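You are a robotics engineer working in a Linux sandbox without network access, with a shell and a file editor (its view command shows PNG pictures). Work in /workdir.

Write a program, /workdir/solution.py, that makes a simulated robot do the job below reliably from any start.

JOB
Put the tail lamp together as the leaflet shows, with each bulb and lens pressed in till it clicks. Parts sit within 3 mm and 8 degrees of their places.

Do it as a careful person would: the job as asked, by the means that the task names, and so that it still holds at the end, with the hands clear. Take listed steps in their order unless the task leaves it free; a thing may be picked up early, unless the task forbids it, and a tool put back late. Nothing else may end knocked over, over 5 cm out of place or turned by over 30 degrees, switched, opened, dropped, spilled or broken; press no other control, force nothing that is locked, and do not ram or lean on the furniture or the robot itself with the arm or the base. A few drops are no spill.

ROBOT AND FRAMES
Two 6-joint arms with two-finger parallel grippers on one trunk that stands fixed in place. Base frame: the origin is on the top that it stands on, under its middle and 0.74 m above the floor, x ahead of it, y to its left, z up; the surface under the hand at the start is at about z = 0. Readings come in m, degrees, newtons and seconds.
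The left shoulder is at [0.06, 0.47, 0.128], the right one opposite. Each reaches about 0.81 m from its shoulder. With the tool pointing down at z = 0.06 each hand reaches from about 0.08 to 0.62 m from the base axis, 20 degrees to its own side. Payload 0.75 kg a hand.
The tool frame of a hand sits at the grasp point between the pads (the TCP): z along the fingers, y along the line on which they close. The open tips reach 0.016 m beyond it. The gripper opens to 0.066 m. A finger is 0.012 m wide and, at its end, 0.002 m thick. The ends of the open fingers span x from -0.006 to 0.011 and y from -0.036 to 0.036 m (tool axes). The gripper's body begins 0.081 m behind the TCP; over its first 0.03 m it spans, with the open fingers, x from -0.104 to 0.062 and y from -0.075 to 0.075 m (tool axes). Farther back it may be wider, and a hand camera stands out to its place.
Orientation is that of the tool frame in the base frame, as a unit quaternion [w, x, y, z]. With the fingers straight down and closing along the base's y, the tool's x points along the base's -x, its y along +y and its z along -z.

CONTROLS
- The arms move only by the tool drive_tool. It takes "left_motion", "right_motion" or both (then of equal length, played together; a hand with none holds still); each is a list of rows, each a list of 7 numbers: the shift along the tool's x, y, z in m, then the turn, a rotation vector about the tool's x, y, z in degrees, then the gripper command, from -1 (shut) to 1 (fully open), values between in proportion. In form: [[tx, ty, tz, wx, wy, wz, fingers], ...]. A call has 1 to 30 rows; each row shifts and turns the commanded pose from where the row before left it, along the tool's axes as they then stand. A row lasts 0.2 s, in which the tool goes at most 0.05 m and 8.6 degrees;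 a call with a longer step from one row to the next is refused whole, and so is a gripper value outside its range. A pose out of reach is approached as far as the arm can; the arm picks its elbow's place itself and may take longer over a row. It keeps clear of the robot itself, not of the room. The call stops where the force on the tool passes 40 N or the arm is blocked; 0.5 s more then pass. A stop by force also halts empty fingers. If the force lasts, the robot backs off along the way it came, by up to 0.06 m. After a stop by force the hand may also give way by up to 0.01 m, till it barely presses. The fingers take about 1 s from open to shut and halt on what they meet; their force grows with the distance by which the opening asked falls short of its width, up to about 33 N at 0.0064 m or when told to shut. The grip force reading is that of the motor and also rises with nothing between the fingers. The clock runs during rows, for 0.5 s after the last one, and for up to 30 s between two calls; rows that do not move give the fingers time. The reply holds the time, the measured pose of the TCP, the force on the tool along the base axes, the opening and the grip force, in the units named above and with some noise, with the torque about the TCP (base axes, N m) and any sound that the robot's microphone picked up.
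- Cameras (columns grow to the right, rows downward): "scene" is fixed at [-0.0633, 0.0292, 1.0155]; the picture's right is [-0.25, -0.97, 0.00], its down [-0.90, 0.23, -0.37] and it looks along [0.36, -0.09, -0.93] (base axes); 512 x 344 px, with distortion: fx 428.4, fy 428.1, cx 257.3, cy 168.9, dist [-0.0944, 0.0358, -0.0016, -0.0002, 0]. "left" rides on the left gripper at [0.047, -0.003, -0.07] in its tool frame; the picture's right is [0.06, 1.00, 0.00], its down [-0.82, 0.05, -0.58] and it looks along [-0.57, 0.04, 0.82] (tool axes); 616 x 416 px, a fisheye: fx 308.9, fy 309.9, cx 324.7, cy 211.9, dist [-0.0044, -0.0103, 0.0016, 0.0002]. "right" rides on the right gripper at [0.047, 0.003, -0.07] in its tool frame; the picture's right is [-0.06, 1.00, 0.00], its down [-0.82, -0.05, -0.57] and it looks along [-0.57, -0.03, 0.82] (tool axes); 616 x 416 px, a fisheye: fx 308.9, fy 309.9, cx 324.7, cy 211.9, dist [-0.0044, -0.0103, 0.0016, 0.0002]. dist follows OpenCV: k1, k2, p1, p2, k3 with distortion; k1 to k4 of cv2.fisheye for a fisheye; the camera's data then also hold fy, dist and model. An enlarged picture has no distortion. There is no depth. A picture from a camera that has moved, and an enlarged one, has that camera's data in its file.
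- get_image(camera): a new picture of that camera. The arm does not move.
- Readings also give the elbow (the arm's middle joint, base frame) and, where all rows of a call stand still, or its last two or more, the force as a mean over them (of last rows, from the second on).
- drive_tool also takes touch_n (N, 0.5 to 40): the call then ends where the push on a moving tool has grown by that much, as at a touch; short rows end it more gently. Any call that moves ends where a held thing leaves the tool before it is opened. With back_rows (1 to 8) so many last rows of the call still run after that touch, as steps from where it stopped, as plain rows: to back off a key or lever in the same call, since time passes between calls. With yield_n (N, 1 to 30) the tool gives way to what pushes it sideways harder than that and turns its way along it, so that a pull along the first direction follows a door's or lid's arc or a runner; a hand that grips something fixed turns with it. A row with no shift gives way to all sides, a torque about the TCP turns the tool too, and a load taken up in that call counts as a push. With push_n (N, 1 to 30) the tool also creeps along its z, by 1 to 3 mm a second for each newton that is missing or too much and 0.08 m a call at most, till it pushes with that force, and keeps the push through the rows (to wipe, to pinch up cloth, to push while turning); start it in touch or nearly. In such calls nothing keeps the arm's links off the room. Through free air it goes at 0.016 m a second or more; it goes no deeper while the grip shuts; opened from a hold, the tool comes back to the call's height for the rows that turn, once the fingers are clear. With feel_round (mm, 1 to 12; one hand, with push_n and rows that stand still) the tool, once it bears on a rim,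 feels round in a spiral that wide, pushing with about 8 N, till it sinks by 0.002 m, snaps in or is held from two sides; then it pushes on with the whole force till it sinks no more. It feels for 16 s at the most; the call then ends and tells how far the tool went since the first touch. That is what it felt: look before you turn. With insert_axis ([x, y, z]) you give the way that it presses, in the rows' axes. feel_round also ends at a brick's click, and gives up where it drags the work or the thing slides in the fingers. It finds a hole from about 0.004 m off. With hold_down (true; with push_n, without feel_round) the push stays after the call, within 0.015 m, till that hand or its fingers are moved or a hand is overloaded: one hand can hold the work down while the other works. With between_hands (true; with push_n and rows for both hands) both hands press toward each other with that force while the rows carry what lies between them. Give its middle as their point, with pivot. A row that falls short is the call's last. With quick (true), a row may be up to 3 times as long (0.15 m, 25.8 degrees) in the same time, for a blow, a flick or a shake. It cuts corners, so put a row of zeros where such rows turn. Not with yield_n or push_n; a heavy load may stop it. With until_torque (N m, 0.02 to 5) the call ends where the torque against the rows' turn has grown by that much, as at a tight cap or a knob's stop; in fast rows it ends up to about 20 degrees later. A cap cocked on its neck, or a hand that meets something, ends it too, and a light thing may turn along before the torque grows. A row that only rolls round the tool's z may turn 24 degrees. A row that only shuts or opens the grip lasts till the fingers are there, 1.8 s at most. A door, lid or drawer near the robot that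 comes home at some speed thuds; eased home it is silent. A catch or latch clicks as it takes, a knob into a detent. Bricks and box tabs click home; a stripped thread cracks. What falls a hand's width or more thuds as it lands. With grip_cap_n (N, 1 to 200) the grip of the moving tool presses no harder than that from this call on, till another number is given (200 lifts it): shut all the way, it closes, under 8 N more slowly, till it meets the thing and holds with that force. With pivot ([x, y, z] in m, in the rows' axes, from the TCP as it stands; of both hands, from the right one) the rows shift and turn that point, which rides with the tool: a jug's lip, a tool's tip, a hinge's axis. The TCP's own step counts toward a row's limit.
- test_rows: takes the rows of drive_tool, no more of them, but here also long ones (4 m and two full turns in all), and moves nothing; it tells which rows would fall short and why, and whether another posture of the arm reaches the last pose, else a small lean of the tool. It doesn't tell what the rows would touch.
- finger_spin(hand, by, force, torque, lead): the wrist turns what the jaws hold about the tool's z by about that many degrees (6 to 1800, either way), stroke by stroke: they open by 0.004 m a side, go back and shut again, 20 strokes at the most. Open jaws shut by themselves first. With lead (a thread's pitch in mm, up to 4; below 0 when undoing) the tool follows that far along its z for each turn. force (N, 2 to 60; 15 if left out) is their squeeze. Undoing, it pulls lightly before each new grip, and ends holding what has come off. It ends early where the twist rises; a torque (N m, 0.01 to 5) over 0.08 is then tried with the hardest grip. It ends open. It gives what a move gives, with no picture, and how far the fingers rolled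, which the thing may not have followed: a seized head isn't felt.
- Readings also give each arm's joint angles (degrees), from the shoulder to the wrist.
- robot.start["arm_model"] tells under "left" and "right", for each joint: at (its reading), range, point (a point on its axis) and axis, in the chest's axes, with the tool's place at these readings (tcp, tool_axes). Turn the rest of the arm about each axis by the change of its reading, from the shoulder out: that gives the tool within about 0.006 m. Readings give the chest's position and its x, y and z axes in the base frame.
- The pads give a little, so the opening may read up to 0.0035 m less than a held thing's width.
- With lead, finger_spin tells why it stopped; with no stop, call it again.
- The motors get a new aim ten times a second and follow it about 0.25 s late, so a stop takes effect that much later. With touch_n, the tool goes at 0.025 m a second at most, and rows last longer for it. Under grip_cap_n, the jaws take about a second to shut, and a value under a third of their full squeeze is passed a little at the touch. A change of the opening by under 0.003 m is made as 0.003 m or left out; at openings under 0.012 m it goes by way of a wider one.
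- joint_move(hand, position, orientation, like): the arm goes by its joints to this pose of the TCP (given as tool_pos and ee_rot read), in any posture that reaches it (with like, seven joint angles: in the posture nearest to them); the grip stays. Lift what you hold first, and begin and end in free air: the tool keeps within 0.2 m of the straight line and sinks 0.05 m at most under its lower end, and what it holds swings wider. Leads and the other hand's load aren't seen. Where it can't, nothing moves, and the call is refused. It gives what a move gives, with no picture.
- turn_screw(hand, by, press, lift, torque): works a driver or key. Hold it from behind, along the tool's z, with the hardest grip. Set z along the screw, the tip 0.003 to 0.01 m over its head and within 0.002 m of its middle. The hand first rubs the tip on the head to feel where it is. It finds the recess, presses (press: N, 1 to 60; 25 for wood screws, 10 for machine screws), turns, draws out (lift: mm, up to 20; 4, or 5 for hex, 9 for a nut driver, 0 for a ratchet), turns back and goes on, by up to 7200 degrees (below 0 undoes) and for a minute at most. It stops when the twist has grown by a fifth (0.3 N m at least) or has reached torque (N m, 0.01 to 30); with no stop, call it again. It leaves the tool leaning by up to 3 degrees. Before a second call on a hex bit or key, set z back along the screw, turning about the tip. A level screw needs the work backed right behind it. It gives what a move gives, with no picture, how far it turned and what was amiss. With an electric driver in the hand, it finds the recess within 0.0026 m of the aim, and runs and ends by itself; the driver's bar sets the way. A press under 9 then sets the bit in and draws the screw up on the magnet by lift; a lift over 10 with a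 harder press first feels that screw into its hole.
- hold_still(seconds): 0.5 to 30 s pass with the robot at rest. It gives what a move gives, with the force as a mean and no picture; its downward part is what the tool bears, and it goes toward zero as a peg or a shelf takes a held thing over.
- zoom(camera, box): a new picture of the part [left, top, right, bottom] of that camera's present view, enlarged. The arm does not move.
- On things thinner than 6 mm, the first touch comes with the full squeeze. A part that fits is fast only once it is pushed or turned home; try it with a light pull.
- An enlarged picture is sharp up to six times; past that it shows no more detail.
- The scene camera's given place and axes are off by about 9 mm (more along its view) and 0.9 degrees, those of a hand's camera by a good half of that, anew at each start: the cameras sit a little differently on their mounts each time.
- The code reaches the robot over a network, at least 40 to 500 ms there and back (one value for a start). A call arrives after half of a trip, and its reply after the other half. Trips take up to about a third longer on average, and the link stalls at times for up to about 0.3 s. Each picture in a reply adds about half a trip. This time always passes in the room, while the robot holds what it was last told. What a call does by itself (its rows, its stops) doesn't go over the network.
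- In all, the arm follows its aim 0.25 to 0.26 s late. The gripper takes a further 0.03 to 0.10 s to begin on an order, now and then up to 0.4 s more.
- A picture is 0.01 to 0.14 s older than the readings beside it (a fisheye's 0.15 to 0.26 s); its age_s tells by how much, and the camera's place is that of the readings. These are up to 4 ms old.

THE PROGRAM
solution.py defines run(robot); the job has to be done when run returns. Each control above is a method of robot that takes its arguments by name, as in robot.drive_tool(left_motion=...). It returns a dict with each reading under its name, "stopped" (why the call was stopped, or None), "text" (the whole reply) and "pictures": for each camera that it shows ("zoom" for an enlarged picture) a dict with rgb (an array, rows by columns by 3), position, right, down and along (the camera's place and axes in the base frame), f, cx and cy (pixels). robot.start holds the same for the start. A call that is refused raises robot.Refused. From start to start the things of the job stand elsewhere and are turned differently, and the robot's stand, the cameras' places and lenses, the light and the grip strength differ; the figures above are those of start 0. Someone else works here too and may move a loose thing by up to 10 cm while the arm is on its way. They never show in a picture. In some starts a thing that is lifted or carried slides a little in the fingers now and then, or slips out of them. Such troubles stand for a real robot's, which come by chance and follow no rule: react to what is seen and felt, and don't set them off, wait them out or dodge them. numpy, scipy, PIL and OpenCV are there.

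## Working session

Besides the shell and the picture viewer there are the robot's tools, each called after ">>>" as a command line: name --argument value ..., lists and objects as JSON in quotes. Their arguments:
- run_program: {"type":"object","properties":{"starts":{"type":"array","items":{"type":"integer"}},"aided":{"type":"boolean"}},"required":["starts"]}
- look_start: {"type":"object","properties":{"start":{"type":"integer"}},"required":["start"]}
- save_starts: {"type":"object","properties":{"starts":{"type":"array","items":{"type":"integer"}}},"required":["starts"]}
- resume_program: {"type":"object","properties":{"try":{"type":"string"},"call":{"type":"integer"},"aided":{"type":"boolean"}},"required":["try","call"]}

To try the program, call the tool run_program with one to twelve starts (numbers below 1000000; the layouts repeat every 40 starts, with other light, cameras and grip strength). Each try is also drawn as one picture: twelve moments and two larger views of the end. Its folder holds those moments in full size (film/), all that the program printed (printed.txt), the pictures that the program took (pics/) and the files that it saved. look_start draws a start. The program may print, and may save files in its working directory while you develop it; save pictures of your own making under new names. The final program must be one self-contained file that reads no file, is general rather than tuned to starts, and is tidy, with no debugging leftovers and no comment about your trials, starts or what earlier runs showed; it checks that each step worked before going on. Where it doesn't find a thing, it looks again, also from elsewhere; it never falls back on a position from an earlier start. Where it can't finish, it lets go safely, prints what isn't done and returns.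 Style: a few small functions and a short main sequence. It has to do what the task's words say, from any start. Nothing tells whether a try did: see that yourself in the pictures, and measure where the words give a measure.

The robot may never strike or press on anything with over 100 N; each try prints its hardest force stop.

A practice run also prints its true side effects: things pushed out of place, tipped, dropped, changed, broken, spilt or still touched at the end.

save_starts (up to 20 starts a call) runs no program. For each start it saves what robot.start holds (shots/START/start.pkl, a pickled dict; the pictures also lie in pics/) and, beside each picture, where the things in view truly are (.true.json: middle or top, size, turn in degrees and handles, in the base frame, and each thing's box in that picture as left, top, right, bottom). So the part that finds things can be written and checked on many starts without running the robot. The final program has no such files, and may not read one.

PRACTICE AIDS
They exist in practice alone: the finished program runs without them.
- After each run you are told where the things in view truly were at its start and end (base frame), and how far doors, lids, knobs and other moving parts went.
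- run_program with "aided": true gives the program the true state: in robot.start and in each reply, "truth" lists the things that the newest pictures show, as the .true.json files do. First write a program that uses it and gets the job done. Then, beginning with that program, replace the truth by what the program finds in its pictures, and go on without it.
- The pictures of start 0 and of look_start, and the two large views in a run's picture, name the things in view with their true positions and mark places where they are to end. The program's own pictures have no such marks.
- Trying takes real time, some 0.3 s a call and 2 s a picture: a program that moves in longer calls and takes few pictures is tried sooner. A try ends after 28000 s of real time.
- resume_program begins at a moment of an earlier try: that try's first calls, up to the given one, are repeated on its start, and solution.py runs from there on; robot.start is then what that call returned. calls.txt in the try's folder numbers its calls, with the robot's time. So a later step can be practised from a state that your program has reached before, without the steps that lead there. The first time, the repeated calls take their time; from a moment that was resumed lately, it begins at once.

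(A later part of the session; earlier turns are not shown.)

>>> run_program --starts '[0]' --aided true

```text
start 0: the program ran to its end; ended at 17 s after 17 calls; force stops 0; side effects: none; picture: runs/004_start0/film.png
truly, at the start (base frame, m): lamp reflector middle [0.437, 0.269, 0.013], turned -179.0 degrees; stop bulb middle [0.346, 0.402, 0.013], turned 33.0 degrees; amber bulb middle [0.362, 0.114, 0.018], turned 89.0 degrees; amber bulb middle [0.202, 0.365, 0.008], turned -26.0 degrees; stop lens middle [0.403, -0.166, 0.023], turned 73.0 degrees; indicator lens middle [0.284, -0.21, 0.02], turned 115.0 degrees; indicator lens middle [0.218, -0.321, 0.02], turned 151.0 degrees; leaflet middle [0.569, 0.014, 0.133], turned -91.0 degrees
truly, at the end (base frame, m): lamp reflector middle [0.437, 0.269, 0.013], turned -179.0 degrees; stop bulb middle [0.346, 0.402, 0.013], turned 33.0 degrees; amber bulb middle [0.362, 0.114, 0.018], turned 89.0 degrees; amber bulb middle [0.202, 0.365, 0.008], turned -26.0 degrees; stop lens middle [0.403, -0.166, 0.023], turned 73.0 degrees; indicator lens middle [0.284, -0.21, 0.02], turned 115.0 degrees; indicator lens middle [0.218, -0.321, 0.02], turned 151.0 degrees; leaflet middle [0.569, 0.014, 0.133], turned -91.0 degrees
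ce: [-4.6, 10.4, -3.8]
left_wrist_torque: [0.02, 0.08, -0.15]
left_finger_gap: 0.066
left_finger_force: 0.1
left_joint angles: [62.2, 42.9, 0.0, 19.2, -9.5, 114.3, 57.7]
left_elbow: [0.176, 0.2511, 0.3069]
right_tool_pos: [0.2507, -0.3991, 0.2971]
right_ee_rot: [-0.006, -0.001, 1.0, -0.004]
right_force: [4.2, 2.5, 4.7]
right_wrist_torque: [-0.04, 0.07, -0.09]
right_finger_gap: 0.066
right_finger_force: 0.2
right_joint angles: [20.5, -27.2, 0.0, 102.8, -0.1, 105.2, 20.3]
right_elbow: [-0.019, -0.5001, 0.422]
chest position: [-0.0, 0.0001, 0.1281]
chest axes: [[1.0, 0.0, 0.0], [0.0, 1.0, 0.0], [0.0, 0.0, 1.0]]
2.72 times; it has an f, cx and cy of its own {'position': array([0.2739, 0.0162, 0.3116]), 'right': array([-0.0566,  0.9984,  0.0112]), 'down': array([0.7151, 0.0327, 0.6982]), 'along': array([ 0.6966,  0.0475, -0.7158]), 'f': 839.7, 'cx': -240.3, 'cy': -132.4, 'age_s': 0.227, 'rgb': (616, 616, 3)}
time_s: 14.1
left_tool_pos: [0.3311, 0.02, 0.2505]
left_ee_rot: [0.08, 0.002, 0.997, 0.01]
left_force: [-3.7, 5.7, -1.0]
left_mean force: [-2.87, 6.31, -1.7]
left_wrist_torque: [0.06, 0.11, -0.09]
left_finger_gap: 0.066
left_finger_force: 0.0
left_joint angles: [62.2, 43.0, 0.0, 19.1, -9.5, 114.3, 57.7]
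left_elbow: [0.176, 0.2511, 0.3069]
right_tool_pos: [0.2505, -0.3994, 0.2967]
right_ee_rot: [-0.006, -0.001, 1.0, -0.004]
right_force: [2.0, 2.5, 2.0]
right_mean force: [2.54, 2.45, 2.37]
right_wrist_torque: [-0.01, 0.02, -0.08]
right_finger_gap: 0.066
right_finger_force: 0.1
right_joint angles: [20.5, -27.3, 0.0, 102.9, -0.1, 105.2, 20.3]
right_elbow: [-0.019, -0.5001, 0.422]
left joints allow a turn about the tool's z of: [230.0, -110.0]
chest position: [-0.0, 0.0001, 0.1281]
chest axes: [[1.0, 0.0, 0.0], [0.0, 1.0, 0.0], [0.0, 0.0, 1.0]] dict_keys([])
time_s: 15.8
left_tool_pos: [0.33, 0.0209, 0.1228]
left_ee_rot: [-0.217, -0.001, 0.976, 0.008]
left_force: [-5.0, 6.9, 0.2]
left_wrist_torque: [-0.04, -0.13, 0.01]
left_finger_gap: 0.066
left_finger_force: 0.0
left_joint angles: [51.9, 54.5, 0.0, 26.0, 21.0, 114.8, 58.3]
left_elbow: [0.232, 0.2511, 0.2541]
right_tool_pos: [0.2504, -0.3994, 0.2967]
right_ee_rot: [-0.006, -0.001, 1.0, -0.004]
right_force: [1.7, 2.6, 2.0]
right_wrist_torque: [0.01, 0.04, -0.12]
right_finger_gap: 0.066
right_finger_force: 0.0
right_joint angles: [20.5, -27.3, 0.0, 102.9, -0.1, 105.2, 20.3]
right_elbow: [-0.019, -0.5001, 0.422]
chest position: [-0.0, 0.0001, 0.1281]
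chest axes: [[1.0, 0.0, 0.0], [0.0, 1.0, 0.0], [0.0, 0.0, 1.0]]
```

```bash
cd /workdir; ls -R runs/004_start0; cat runs/004_start0/calls.txt; head -c 5000 runs/004_start0/printed.txt
```

```text
runs/004_start0:
calls.txt
film
film.png
pics
printed.txt
solution.py

runs/004_start0/film:
00_0s.png
01_0s.png
02_4s.png
03_4s.png
04_4s.png
05_9s.png
06_9s.png
07_16s.png
08_16s.png
09_16s.png
10_17s.png
11_17s.png

runs/004_start0/pics:
000_left.json
000_left.png
000_right.json
000_right.png
000_scene.json
000_scene.png
003_scene.json
003_scene.png
005_left.json
005_left.png
006_zoom.json
006_zoom.png
007_zoom.json
007_zoom.png
008_zoom.json
008_zoom.png
010_zoom.json
010_zoom.png
011_zoom.json
011_zoom.png
012_zoom.json
012_zoom.png
013_zoom.json
013_zoom.png
014_zoom.json
014_zoom.png
018_left.json
018_left.png
019_zoom.json
019_zoom.png
1 1.6 s joint_move
2 3.8 s joint_move
3 4.2 s get_image
4 7.1 s joint_move
5 7.5 s get_image
6 8.2 s zoom
7 8.8 s zoom
8 9.5 s zoom
9 10.1 s zoom
10 10.8 s zoom
11 11.4 s zoom
12 12.0 s zoom
13 12.7 s zoom
14 14.1 s drive_tool
15 15.8 s joint_move
16 16.2 s get_image
17 16.8 s zoom
['Refused', '__class__', '__delattr__', '__dict__', '__dir__', '__doc__', '__eq__', '__firstlineno__', '__format__', '__ge__', '__getattr__', '__getattribute__', '__getstate__', '__gt__', '__hash__', '__init__', '__init_subclass__', '__le__', '__lt__', '__module__', '__ne__', '__new__', '__reduce__', '__reduce_ex__', '__repr__', '__setattr__', '__sizeof__', '__static_attributes__', '__str__', '__subclasshook__', '__weakref__', '_answer', '_n', 'start']
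[{'name': 'lamp reflector', 'centre': [0.437, 0.269, 0.013], 'size': [0.096, 0.043, 0.026], 'yaw': -179.0, 'tilt': 0, 'foot_top_z': [0.0, 0.026]}, {'name': 'stop bulb', 'centre': [0.346, 0.402, 0.013], 'size': [0.026, 0.026, 0.046], 'yaw': 33.0, 'tilt': 90, 'foot_top_z': [0.0, 0.026]}, {'name': 'amber bulb', 'centre': [0.362, 0.114, 0.018], 'size': [0.015, 0.015, 0.038], 'yaw': 89.0, 'tilt': 90, 'foot_top_z': [0.01, 0.025]}, {'name': 'amber bulb', 'centre': [0.202, 0.365, 0.008], 'size': [0.015, 0.015, 0.038], 'yaw': -26.0, 'tilt': 90, 'foot_top_z': [0.0, 0.015]}, {'name': 'stop lens', 'centre': [0.403, -0.166, 0.023], 'size': [0.114, 0.058, 0.046], 'yaw': 73.0, 'tilt': 0, 'foot_top_z': [0.0, 0.046]}, {'name': 'indicator lens', 'centre': [0.284, -0.21, 0.02], 'size': [0.056, 0.058, 0.039], 'yaw': 115.0, 'tilt': 0, 'foot_top_z': [0.0, 0.039]}, {'name': 'indicator lens', 'centre': [0.218, -0.321, 0.02], 'size': [0.056, 0.058, 0.039], 'yaw': 151.0, 'tilt': 0, 'foot_top_z': [0.0, 0.039]}, {'name': 'leaflet', 'centre': [0.569, 0.014, 0.133], 'size': [0.42, 0.193, 0.265], 'yaw': -91.0, 'tilt': 0, 'foot_top_z': [0.0, 0.265]}]
time_s: 1.6
left_tool_pos: [0.3397, 0.0975, 0.2544]
left_ee_rot: [-0.007, 0.003, 1.0, 0.009]
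left_force: [-0.4, 0.7, 0.1]
left_wrist_torque: [0.01, -0.09, -0.01]
left_finger_gap: 0.066
left_finger_force: 0.0
left_joint angles: [53.1, 25.1, 0.0, 49.5, 0.1, 106.7, 52.7]
left_elbow: [0.169, 0.3251, 0.3741]
right_tool_pos: [0.2512, -0.3985, 0.2979]
right_ee_rot: [-0.005, -0.001, 1.0, -0.002]
right_force: [3.8, 3.4, 5.3]
right_wrist_torque: [-0.02, 0.05, -0.06]
right_finger_gap: 0.066
right_finger_force: 0.0
right_joint angles: [20.6, -27.1, 0.0, 102.6, -0.1, 105.3, 20.4]
right_elbow: [-0.019, -0.499, 0.422]
chest position: [-0.0, 0.0001, 0.1281]
chest axes: [[1.0, -0.0001, 0.0], [0.0001, 1.0, 0.0], [0.0, 0.0, 1.0]]
time_s: 3.8
left_tool_pos: [0.2814, 0.3976, 0.2969]
left_ee_rot: [-0.006, 0.001, 1.0, 0.003]
left_force: [4.7, -4.7, 5.2]
left_wrist_torque: [0.01, 0.12, 0.1]
left_finger_gap: 0.066
left_finger_force: 0.1
left_joint angles: [18.1, -21.8, 0.0, 98.7, -0.1, 103.9, 18.0]
left_elbow: [0.0059, 0.488, 0.4289]
right_tool_pos: [0.2509, -0.3987, 0.2974]
right_ee_rot: [-0.006, -0.002, 1.0, -0.002]
right_force: [4.2, 3.3, 4.8]
right_wrist_torque: [-0.03, 0.03, -0.12]
right_finger_gap: 0.066
right_finger_force: 0.0
right_joint angles: [20.6, -27.2, 0.0, 102.7, -0.1, 105.2, 20.3]
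right_elbow: [-0.019, -0.5001, 0.422]
chest position: [-0.0, 0.0001, 0.1281]
chest axes: [[1.0, 0.0001, 0.0], [-0.0001, 1.0, 0.0], [0.0, 0.0, 1.0]]
taken dict_keys(['stopped', 'text', 'taken', 'truth', 'pictures'])
time_s: 7.1
left_tool_pos: [0.3311, 0.0205, 0.2506]
left_ee_rot: [0.08, 0.003, 0.997, 0.01]
left_force: [-4.6, 10.4, -3.8]
left_wrist_torque: [0.02, 0.08, -0.15]
left_finger_gap: 0.066
left_finger_force: 0.1
left_joint angles: [62.2, 42.9, 0.0, 19.2, -9.5, 114.3, 57.7]
left_elbow: [0.176, 0.2511, 0.3069]
right_tool_pos: [0.2507, -0.3991, 0.2971]
right_ee_rot: [-0.006, -0.001, 1.0, -0.004]
right_force: [4.2, 2.5, 4.7]
right_wrist_torque: [-0.04, 0.07, -0.09]
right_finger_gap: 0.066
right_finger_force: 0.2
right_joint angles: [20.5, -27.2, 0.0, 102.8, -0.1, 105.2, 20.3]
right_elbow: [-0.019, -0.5001, 0.422]
chest position: [-0.0, 0.0001, 0.1281]
chest axes: [[1.0, 0.0, 0.0], [0.0, 1.0, 0.0], [0.0, 0.0, 1.0]]
2.72 times; it has an f, cx and cy of its own {'position': array([0.2739, 0.0162, 0.3116]), 'right': array([-0.0566,  0.9984,  0.0112]), 'down': array([0.7151, 0.0327, 0.6982]), 'along': array([ 0.6966,  0.0475, -0.7158]), 'f': 839.7, 'cx': -240.3, 'cy': -132.4, 'age_s': 0.227, 'rgb': (616, 616, 3)}
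time_s: 14.1
left_tool_pos: [0.3311, 0.02, 0.2505]
left_ee_rot: [0.08, 0.002, 0.997, 0.01]
left_force: [-3.7, 5.7, -1.0]
left_mean force: [-2.87, 6.31, -1.7]
left_wrist_torque: [0.06, 0.11, -0.09]
left_finger_gap: 0.066
left_finger_force: 0.0
left_joint angles: [62.2, 43.0, 0.0, 19.1, -9.5, 114.3, 57.7]
left_elbow: [0.176, 0.2511, 0.3069]
right_tool_pos: [0.2505, -0.3994, 0.2967]
right_ee_rot: [-0.006, -0.001, 1.0, -0.004]
right_force: [2.0, 2.5, 2.0]
right_mean force: [2.54, 2.45, 2.37]
right_wrist_torque: [-0.01, 0.02, -0.08]
right_finger_gap: 0.066
right_finger_force: 0.1
right_joint angles: [20.5, -27.3, 0.0, 102.9, -0.1, 105.2, 20.3]
right_elbow: [-0.019, -0.5001, 0.422]
left joints allow a turn about the tool's z of: [230.0, -110.0]
chest position: [-0.0, 0.0001, 0.1281]
chest axes: [[1.0, 0.0, 0.0], [0.0, 1.0, 0.0], [0.0, 0.0, 1.0]] dict_keys([])
time_s: 15.8
l
```

View /workdir/runs/004_start0/film.png

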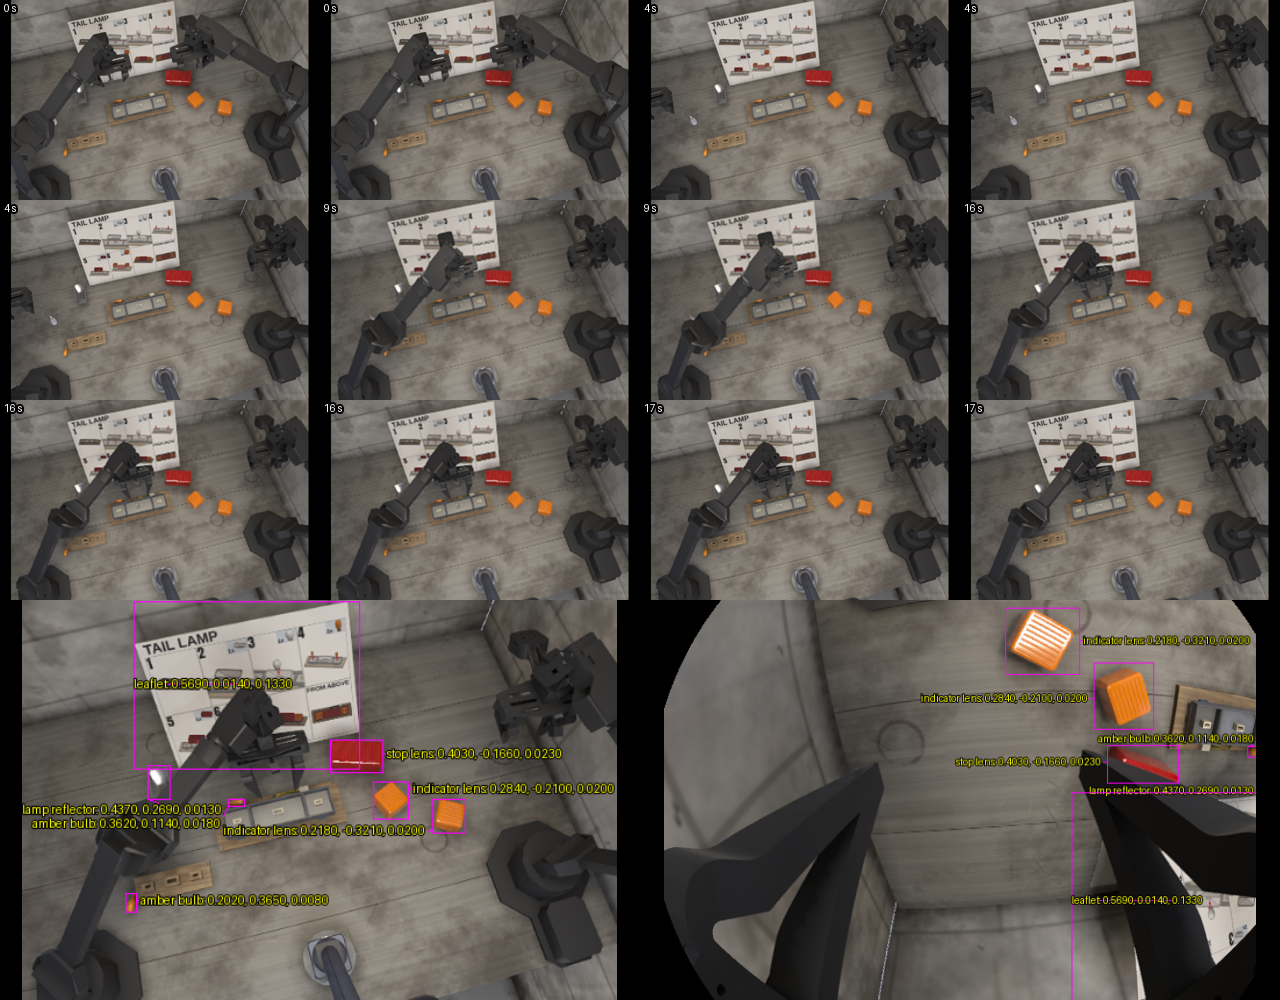

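```bash
cd /workdir; python3 -c "
import cv2,numpy as np,glob
fs=sorted(glob.glob('runs/004_start0/pics/*zoom.png'))[:8]
ims=[cv2.resize(cv2.imread(f),(420,420)) for f in fs]
cv2.imwrite('v/a.png',np.vstack([np.hstack(ims[0::2]),np.hstack(ims[1::2])])[::-1,::-1])
"
```

```text
(no output)
```

View /workdir/v/a.png

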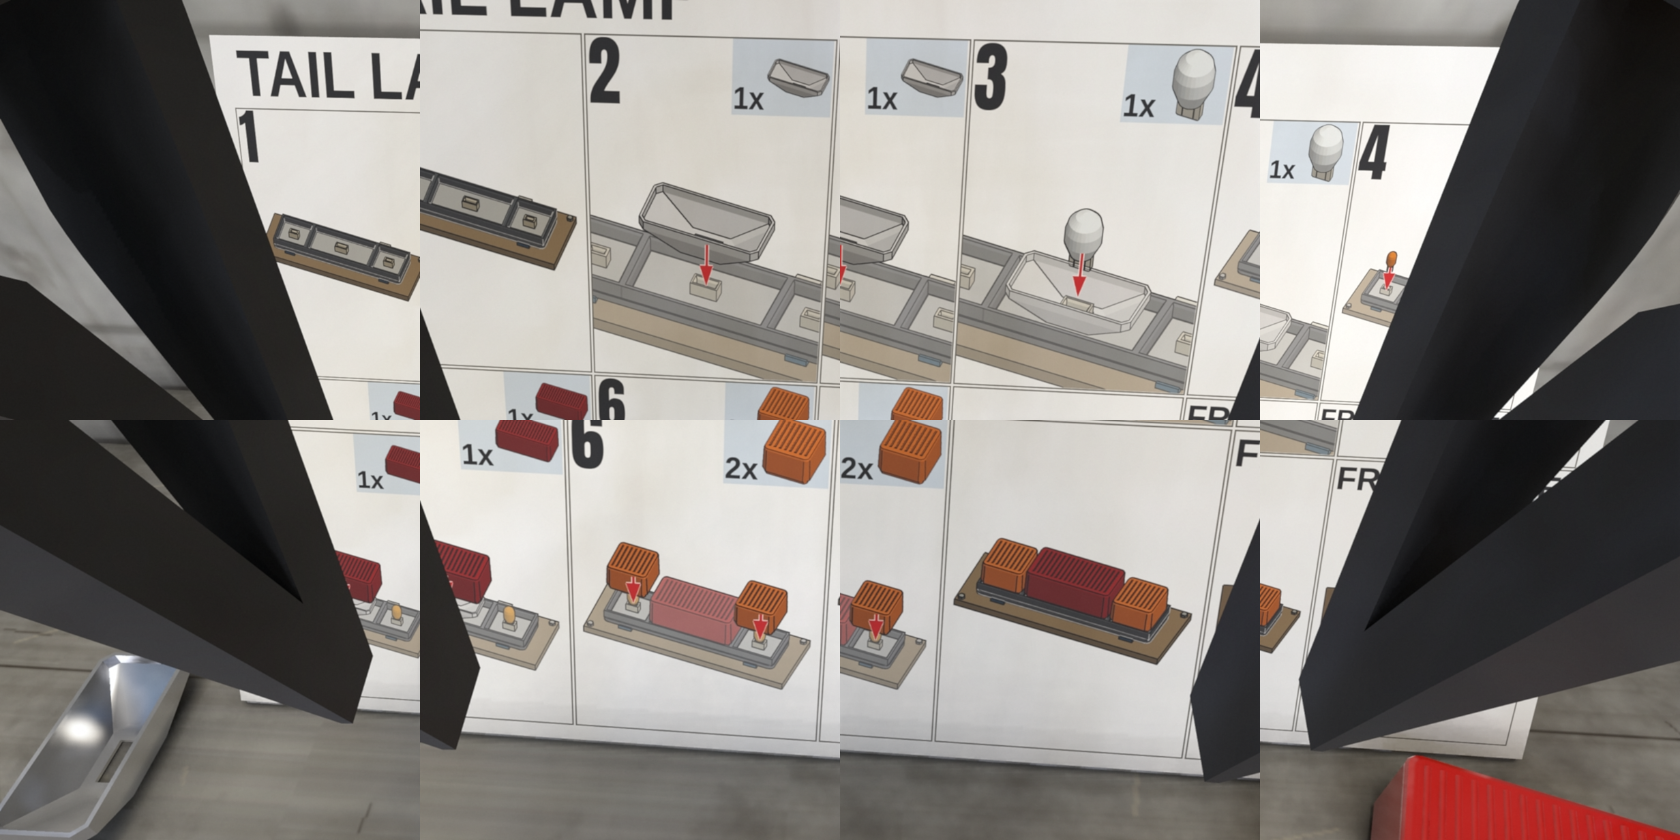

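View /workdir/runs/004_start0/pics/019_zoom.png

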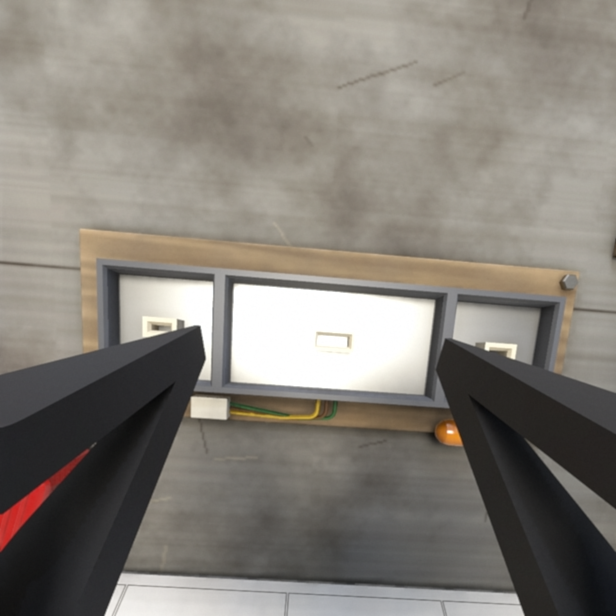

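```bash
cd /workdir; cat > devlib.py <<'E'
import numpy as np, pickle, cv2, time
from scipy.spatial.transform import Rotation as Rot
np.set_printoptions(precision=4,suppress=True,linewidth=160)
def R_of(q): return Rot.from_quat([q[1],q[2],q[3],q[0]]).as_matrix()
def q_of(R):
    q=Rot.from_matrix(R).as_quat(); return [float(q[3]),float(q[0]),float(q[1]),float(q[2])]
DOWN=np.diag([-1.,1,-1])
def Rx(a): return Rot.from_euler('x',a,degrees=True).as_matrix()
def Ry(a): return Rot.from_euler('y',a,degrees=True).as_matrix()
def Rz(a): return Rot.from_euler('z',a,degrees=True).as_matrix()
LOG=[]
def jm(robot,h,p,R):
    try:
        return robot.joint_move(hand=h,position=[float(x) for x in p],orientation=q_of(R))
    except robot.Refused as e:
        print('refused',h,p,e); return None
def snap(robot,h,tag,box=None):
    r=robot.get_image(camera=h) if box is None else robot.zoom(camera=h,box=box)
    p=list(r['pictures'].values())[0]
    LOG.append((tag,h,p,r.get('truth')))
    return p
def dump(): pickle.dump(LOG,open('log.pkl','wb'))
E
cat devlib.py > solution.py; cat >> solution.py <<'E'
def run(robot):
    T={t['name']+str(i):t for i,t in enumerate(robot.start['truth'])}
    def look(h,P,d,tilt,yaw,tag,box=[215,90,435,290]):
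        R=Rz(yaw)@Ry(tilt)@DOWN
        p=np.array(P)+R@np.array([.047,0,-.07])*(d/0.0843)
        r=jm(robot,h,p,R)
        if r is None: return
        robot.hold_still(seconds=0.5)
        snap(robot,h,tag); snap(robot,h,tag+'z',box)
    jm(robot,'right',[0.25,-0.4,0.3],DOWN)
    look('left',[0.437,0.269,0.02],0.05,30,0,'refl')
    look('left',[0.437,0.269,0.02],0.06,-5,-90,'refl2')
    look('left',[0.346,0.402,0.013],0.04,25,0,'sb')
    look('left',[0.346,0.402,0.013],0.04,-5,-50,'sb2')
    look('left',[0.202,0.365,0.013],0.04,25,0,'ab')
    look('left',[0.21,0.28,0.013],0.06,10,0,'rack')
    look('left',[0.362,0.114,0.02],0.04,10,0,'ab2')
    look('left',[0.31,0.09,0.02],0.05,20,0,'h1')
    look('left',[0.31,0.0,0.02],0.05,20,0,'h2')
    look('left',[0.31,0.0,0.02],0.07,-15,0,'h3')
    look('left',[0.31,0.09,0.02],0.07,-10,-90,'h4')
    jm(robot,'left',[0.25,0.35,0.25],DOWN)
    look('right',[0.284,-0.21,0.03],0.07,-15,0,'il')
    look('right',[0.403,-0.166,0.03],0.07,-15,60,'sl')
    dump()
E
```

```text
(no output)
```

>>> run_program --starts '[0]' --aided true

```text
start 0: the program ran to its end; ended at 65 s after 54 calls; force stops 0; side effects: none; picture: runs/005_start0/film.png
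truly, at the start (base frame, m): lamp reflector middle [0.437, 0.269, 0.013], turned -179.0 degrees; stop bulb middle [0.346, 0.402, 0.013], turned 33.0 degrees; amber bulb middle [0.362, 0.114, 0.018], turned 89.0 degrees; amber bulb middle [0.202, 0.365, 0.008], turned -26.0 degrees; stop lens middle [0.403, -0.166, 0.023], turned 73.0 degrees; indicator lens middle [0.284, -0.21, 0.02], turned 115.0 degrees; indicator lens middle [0.218, -0.321, 0.02], turned 151.0 degrees; leaflet middle [0.569, 0.014, 0.133], turned -91.0 degrees
truly, at the end (base frame, m): lamp reflector middle [0.437, 0.269, 0.013], turned -179.0 degrees; amber bulb middle [0.362, 0.114, 0.018], turned 89.0 degrees; amber bulb middle [0.202, 0.365, 0.008], turned -26.0 degrees; stop lens middle [0.403, -0.166, 0.023], turned 73.0 degrees; indicator lens middle [0.284, -0.21, 0.02], turned 115.0 degrees; indicator lens middle [0.218, -0.321, 0.02], turned 151.0 degrees; leaflet middle [0.577, 0.009, 0.133], turned -95.0 degrees
```

```bash
cd /workdir; ls runs/*/; cat > sheet.py <<'E'
import cv2,numpy as np,sys
def sheet(ims,cols,w,out,labels=None):
    h=int(w*ims[0].shape[0]/ims[0].shape[1])
    o=[]
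    for i,im in enumerate(ims):
        s=min(w/im.shape[1],h/im.shape[0])
        a=cv2.resize(im,None,fx=s,fy=s,interpolation=cv2.INTER_AREA if s<1 else cv2.INTER_CUBIC)
        b=np.zeros((h,w,3),np.uint8); b[:min(h,a.shape[0]),:min(w,a.shape[1])]=a[:h,:w]
        if labels: cv2.putText(b,str(labels[i]),(3,14),0,0.5,(0,255,255),1)
        o.append(b)
    while len(o)%cols: o.append(np.zeros_like(o[0]))
    cv2.imwrite(out,np.vstack([np.hstack(o[i:i+cols]) for i in range(0,len(o),cols)]))
if __name__=='__main__':
    fs=sys.argv[4:]
    sheet([cv2.imread(f) for f in fs],int(sys.argv[1]),int(sys.argv[2]),sys.argv[3],[f.split('/')[-1][:-4] for f in fs])
E
python3 sheet.py 3 520 v/a.png $(ls runs/005*/pics/*zoom.png | head -6); python3 sheet.py 3 520 v/b.png $(ls runs/005*/pics/*zoom.png | tail -n +7)
```

```text
runs/002_start1/:
pics

runs/004_start0/:
calls.txt
film
film.png
pics
printed.txt
solution.py

runs/005_start0/:
calls.txt
film
film.png
log.pkl
pics
printed.txt
solution.py
```

View /workdir/v/a.png

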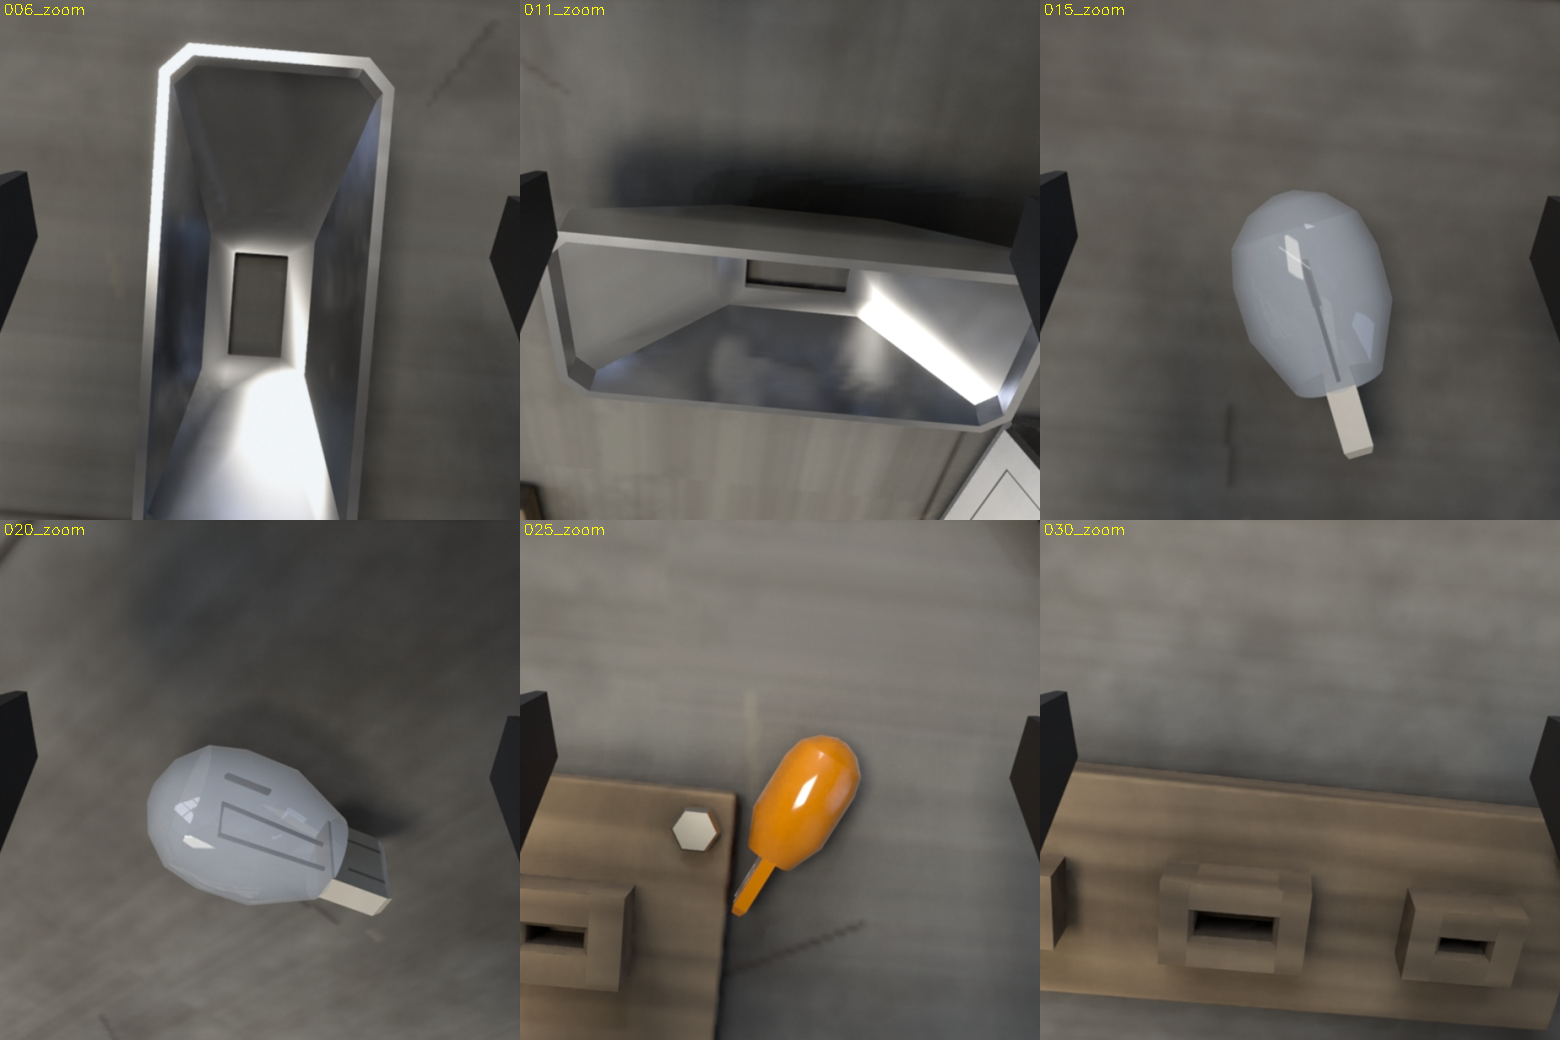

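View /workdir/v/b.png

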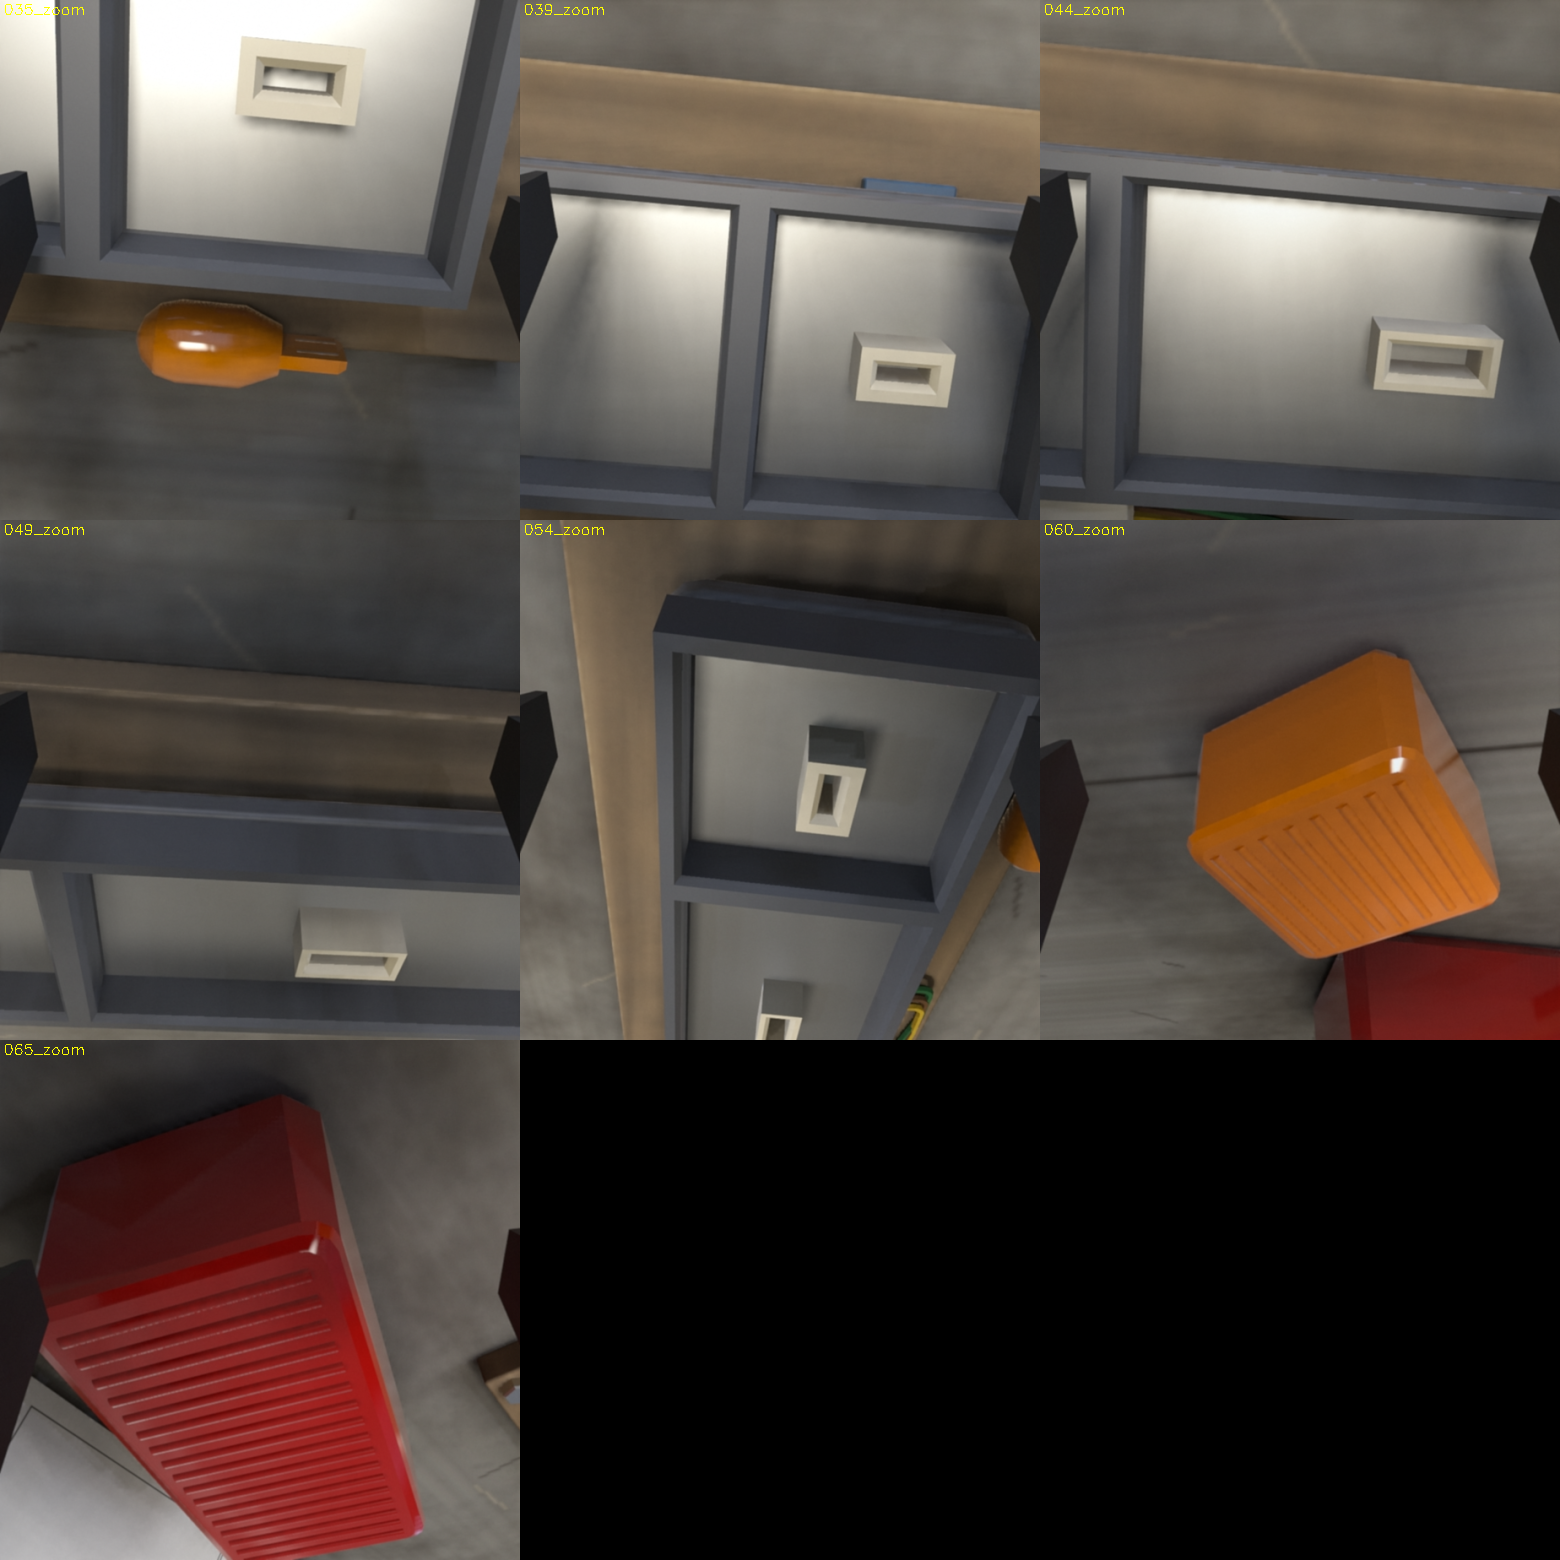

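```bash
cd /workdir; cat > t1.py <<'E'
import json,numpy as np
def cam(f):
    c=json.load(open(f)); c['R']=np.array([c['right'],c['down'],c['along']]).T; c['p']=np.array(c['position']); return c
def bp(c,uv,z):
    d=c['R']@np.array([(uv[0]-c['cx'])/c['f'],(uv[1]-c['cy'])/c['f'],1]); return c['p']+d*(z-c['p'][2])/d[2]
c=cam('runs/004_start0/pics/019_zoom.json'); print(c)
for n,uv,z in [('board',(80,229),.01),('board',(580,269),.01),('boardfar',(435,432),.01),('rim',(97,258),.027),('rim',(565,297),.027),('rimfar',(445,407),.027),('div',(213,268),.027),('div',(227,269),.027),('div',(447,288),.027),('div',(458,289),.027),('s0',(143,316),.025),('s0',(177,318),.025),('s1',(315,331),.025),('s1',(353,334),.025),('s1',(352,352),.025),('s2',(485,342),.025),('s2',(517,345),.025)]:
    print(n,(bp(c,uv,z)*1000).round(1))
E
python3 t1.py;  python3 sheet.py 3 520 v/a.png $(ls runs/005*/pics/*left.png | tail -n 6)
```

```text
{'position': [0.3171, 0.0169, 0.2046], 'right': [-0.0513, 0.9977, 0.0447], 'down': [0.9848, 0.0431, 0.1686], 'along': [0.1663, 0.0526, -0.9847], 'f': 334.9, 'cx': 318.5, 'cy': 398.3, 'age_s': 0.244, 'R': array([[-0.0513,  0.9848,  0.1663],
       [ 0.9977,  0.0431,  0.0526],
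       [ 0.0447,  0.1686, -0.9847]]), 'p': array([0.3171, 0.0169, 0.2046])}
board [ 265.  -103.2   10. ]
board [268.4 173.2  10. ]
boardfar [367.7  99.5  10. ]
rim [282.3 -85.5  27. ]
rim [287.1 154.   27. ]
rimfar [348.9  96.3  27. ]
div [283.6 -29.6  27. ]
div [283.7 -22.7  27. ]
div [286.2  90.   27. ]
div [286.4  95.9  27. ]
s0 [308.7 -65.4  25. ]
s0 [308.8 -48.3  25. ]
s1 [311.6  22.8  25. ]
s1 [312.1  43.   25. ]
s1 [321.6  43.1  25. ]
s2 [312.6 115.   25. ]
s2 [313.3 133.1  25. ]
```

View /workdir/v/a.png

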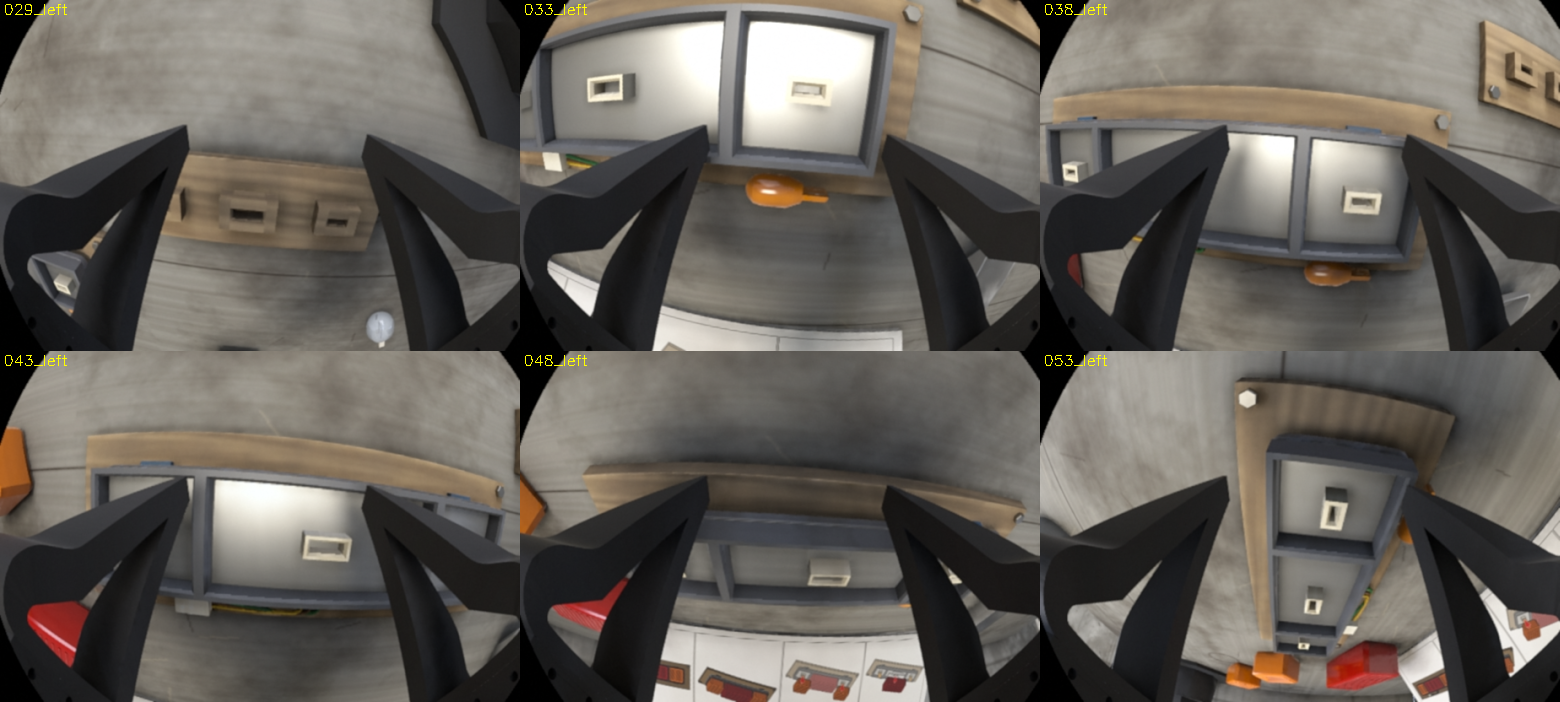

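```bash
cd /workdir; cat >> devlib.py <<'E'
def rv(R): return Rot.from_matrix(R).as_rotvec(degrees=True)
def pose(r,h): return np.array(r[h+'_tool_pos']),R_of(r[h+'_ee_rot'])
class Bot:
    def __init__(s,robot): s.robot=robot; s.r=robot.start; s.g={'left':1.,'right':1.}
    def pose(s,h): return pose(s.r,h)
    def q(s,h): return np.array(s.r[h+'_joint angles'])
    def drive(s,h,rows,**k):
        s.r=s.robot.drive_tool(**{h+'_motion':[[float(x) for x in w] for w in rows]},**k); return s.r
    def rows(s,h,p,R,step=0.04,turn=7.):
        p0,R0=s.pose(h); w=rv(R0.T@R); d=np.array(p)-p0
        n=int(max(1,np.ceil(np.linalg.norm(d)/step),np.ceil(np.linalg.norm(w)/turn)))
        out=[];Rc=R0
        for i in range(n):
            out.append([*(Rc.T@d/n),*(w/n),s.g[h]]); Rc=Rc@Rot.from_rotvec(w/n,degrees=True).as_matrix()
        return out
    def go(s,h,p,R,**k):
        rows=s.rows(h,p,R,**k)
        for i in range(0,len(rows),30): s.drive(h,rows[i:i+30])
        if s.r['stopped']: print('STOP',s.r['stopped'])
        return s.r
    def shift(s,h,d,n=1,rest=0,**k):
        R=s.pose(h)[1]
        return s.drive(h,[[*(R.T@np.array(d)/n),0,0,0,s.g[h]]]*n+[[0,0,0,0,0,0,s.g[h]]]*rest,**k)
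    def grip(s,h,g,**k):
        s.g[h]=g; return s.drive(h,[[0,0,0,0,0,0,g]],**k)
    def hold(s,t=0.5): s.r=s.robot.hold_still(seconds=t); return s.r
    def snap(s,h,tag,box=None):
        r=s.robot.get_image(camera=h) if box is None else s.robot.zoom(camera=h,box=box)
        p=list(r['pictures'].values())[0]
        LOG.append(dict(tag=tag,h=h,pic=p,truth=r.get('truth'),r={k:v for k,v in s.r.items() if k not in('pictures',)},r2={k:v for k,v in r.items() if k not in('pictures',)}))
        return p
E
cat devlib.py > solution.py; cat >> solution.py <<'E'
def run(robot):
    b=Bot(robot); h='left'
    b.go('right',[0.25,-0.4,0.3],DOWN)
    P=np.array([0.31,0.04,0.09])
    t=time.time()
    b.go(h,P,DOWN); print('go',(b.pose(h)[0]-P)*1000,rv(b.pose(h)[1]@DOWN.T),b.r['time_s'])
    for i in range(3): b.hold(); print('hold',(b.pose(h)[0]-P)*1000,rv(b.pose(h)[1]@DOWN.T),b.r['time_s'])
    for ax in range(3):
        print('axis',ax)
        for st in [1]*10+[-1]*16+[1]*6:
            d=np.zeros(3); d[ax]=st*0.001
            b.shift(h,d); print(st,((b.pose(h)[0]-P)*1000).round(1),rv(b.pose(h)[1]@DOWN.T).round(2),b.r[h+'_force'],b.q(h),b.r['time_s'])
    print(time.time()-t)
    dump()
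E
```

```text
(no output)
```

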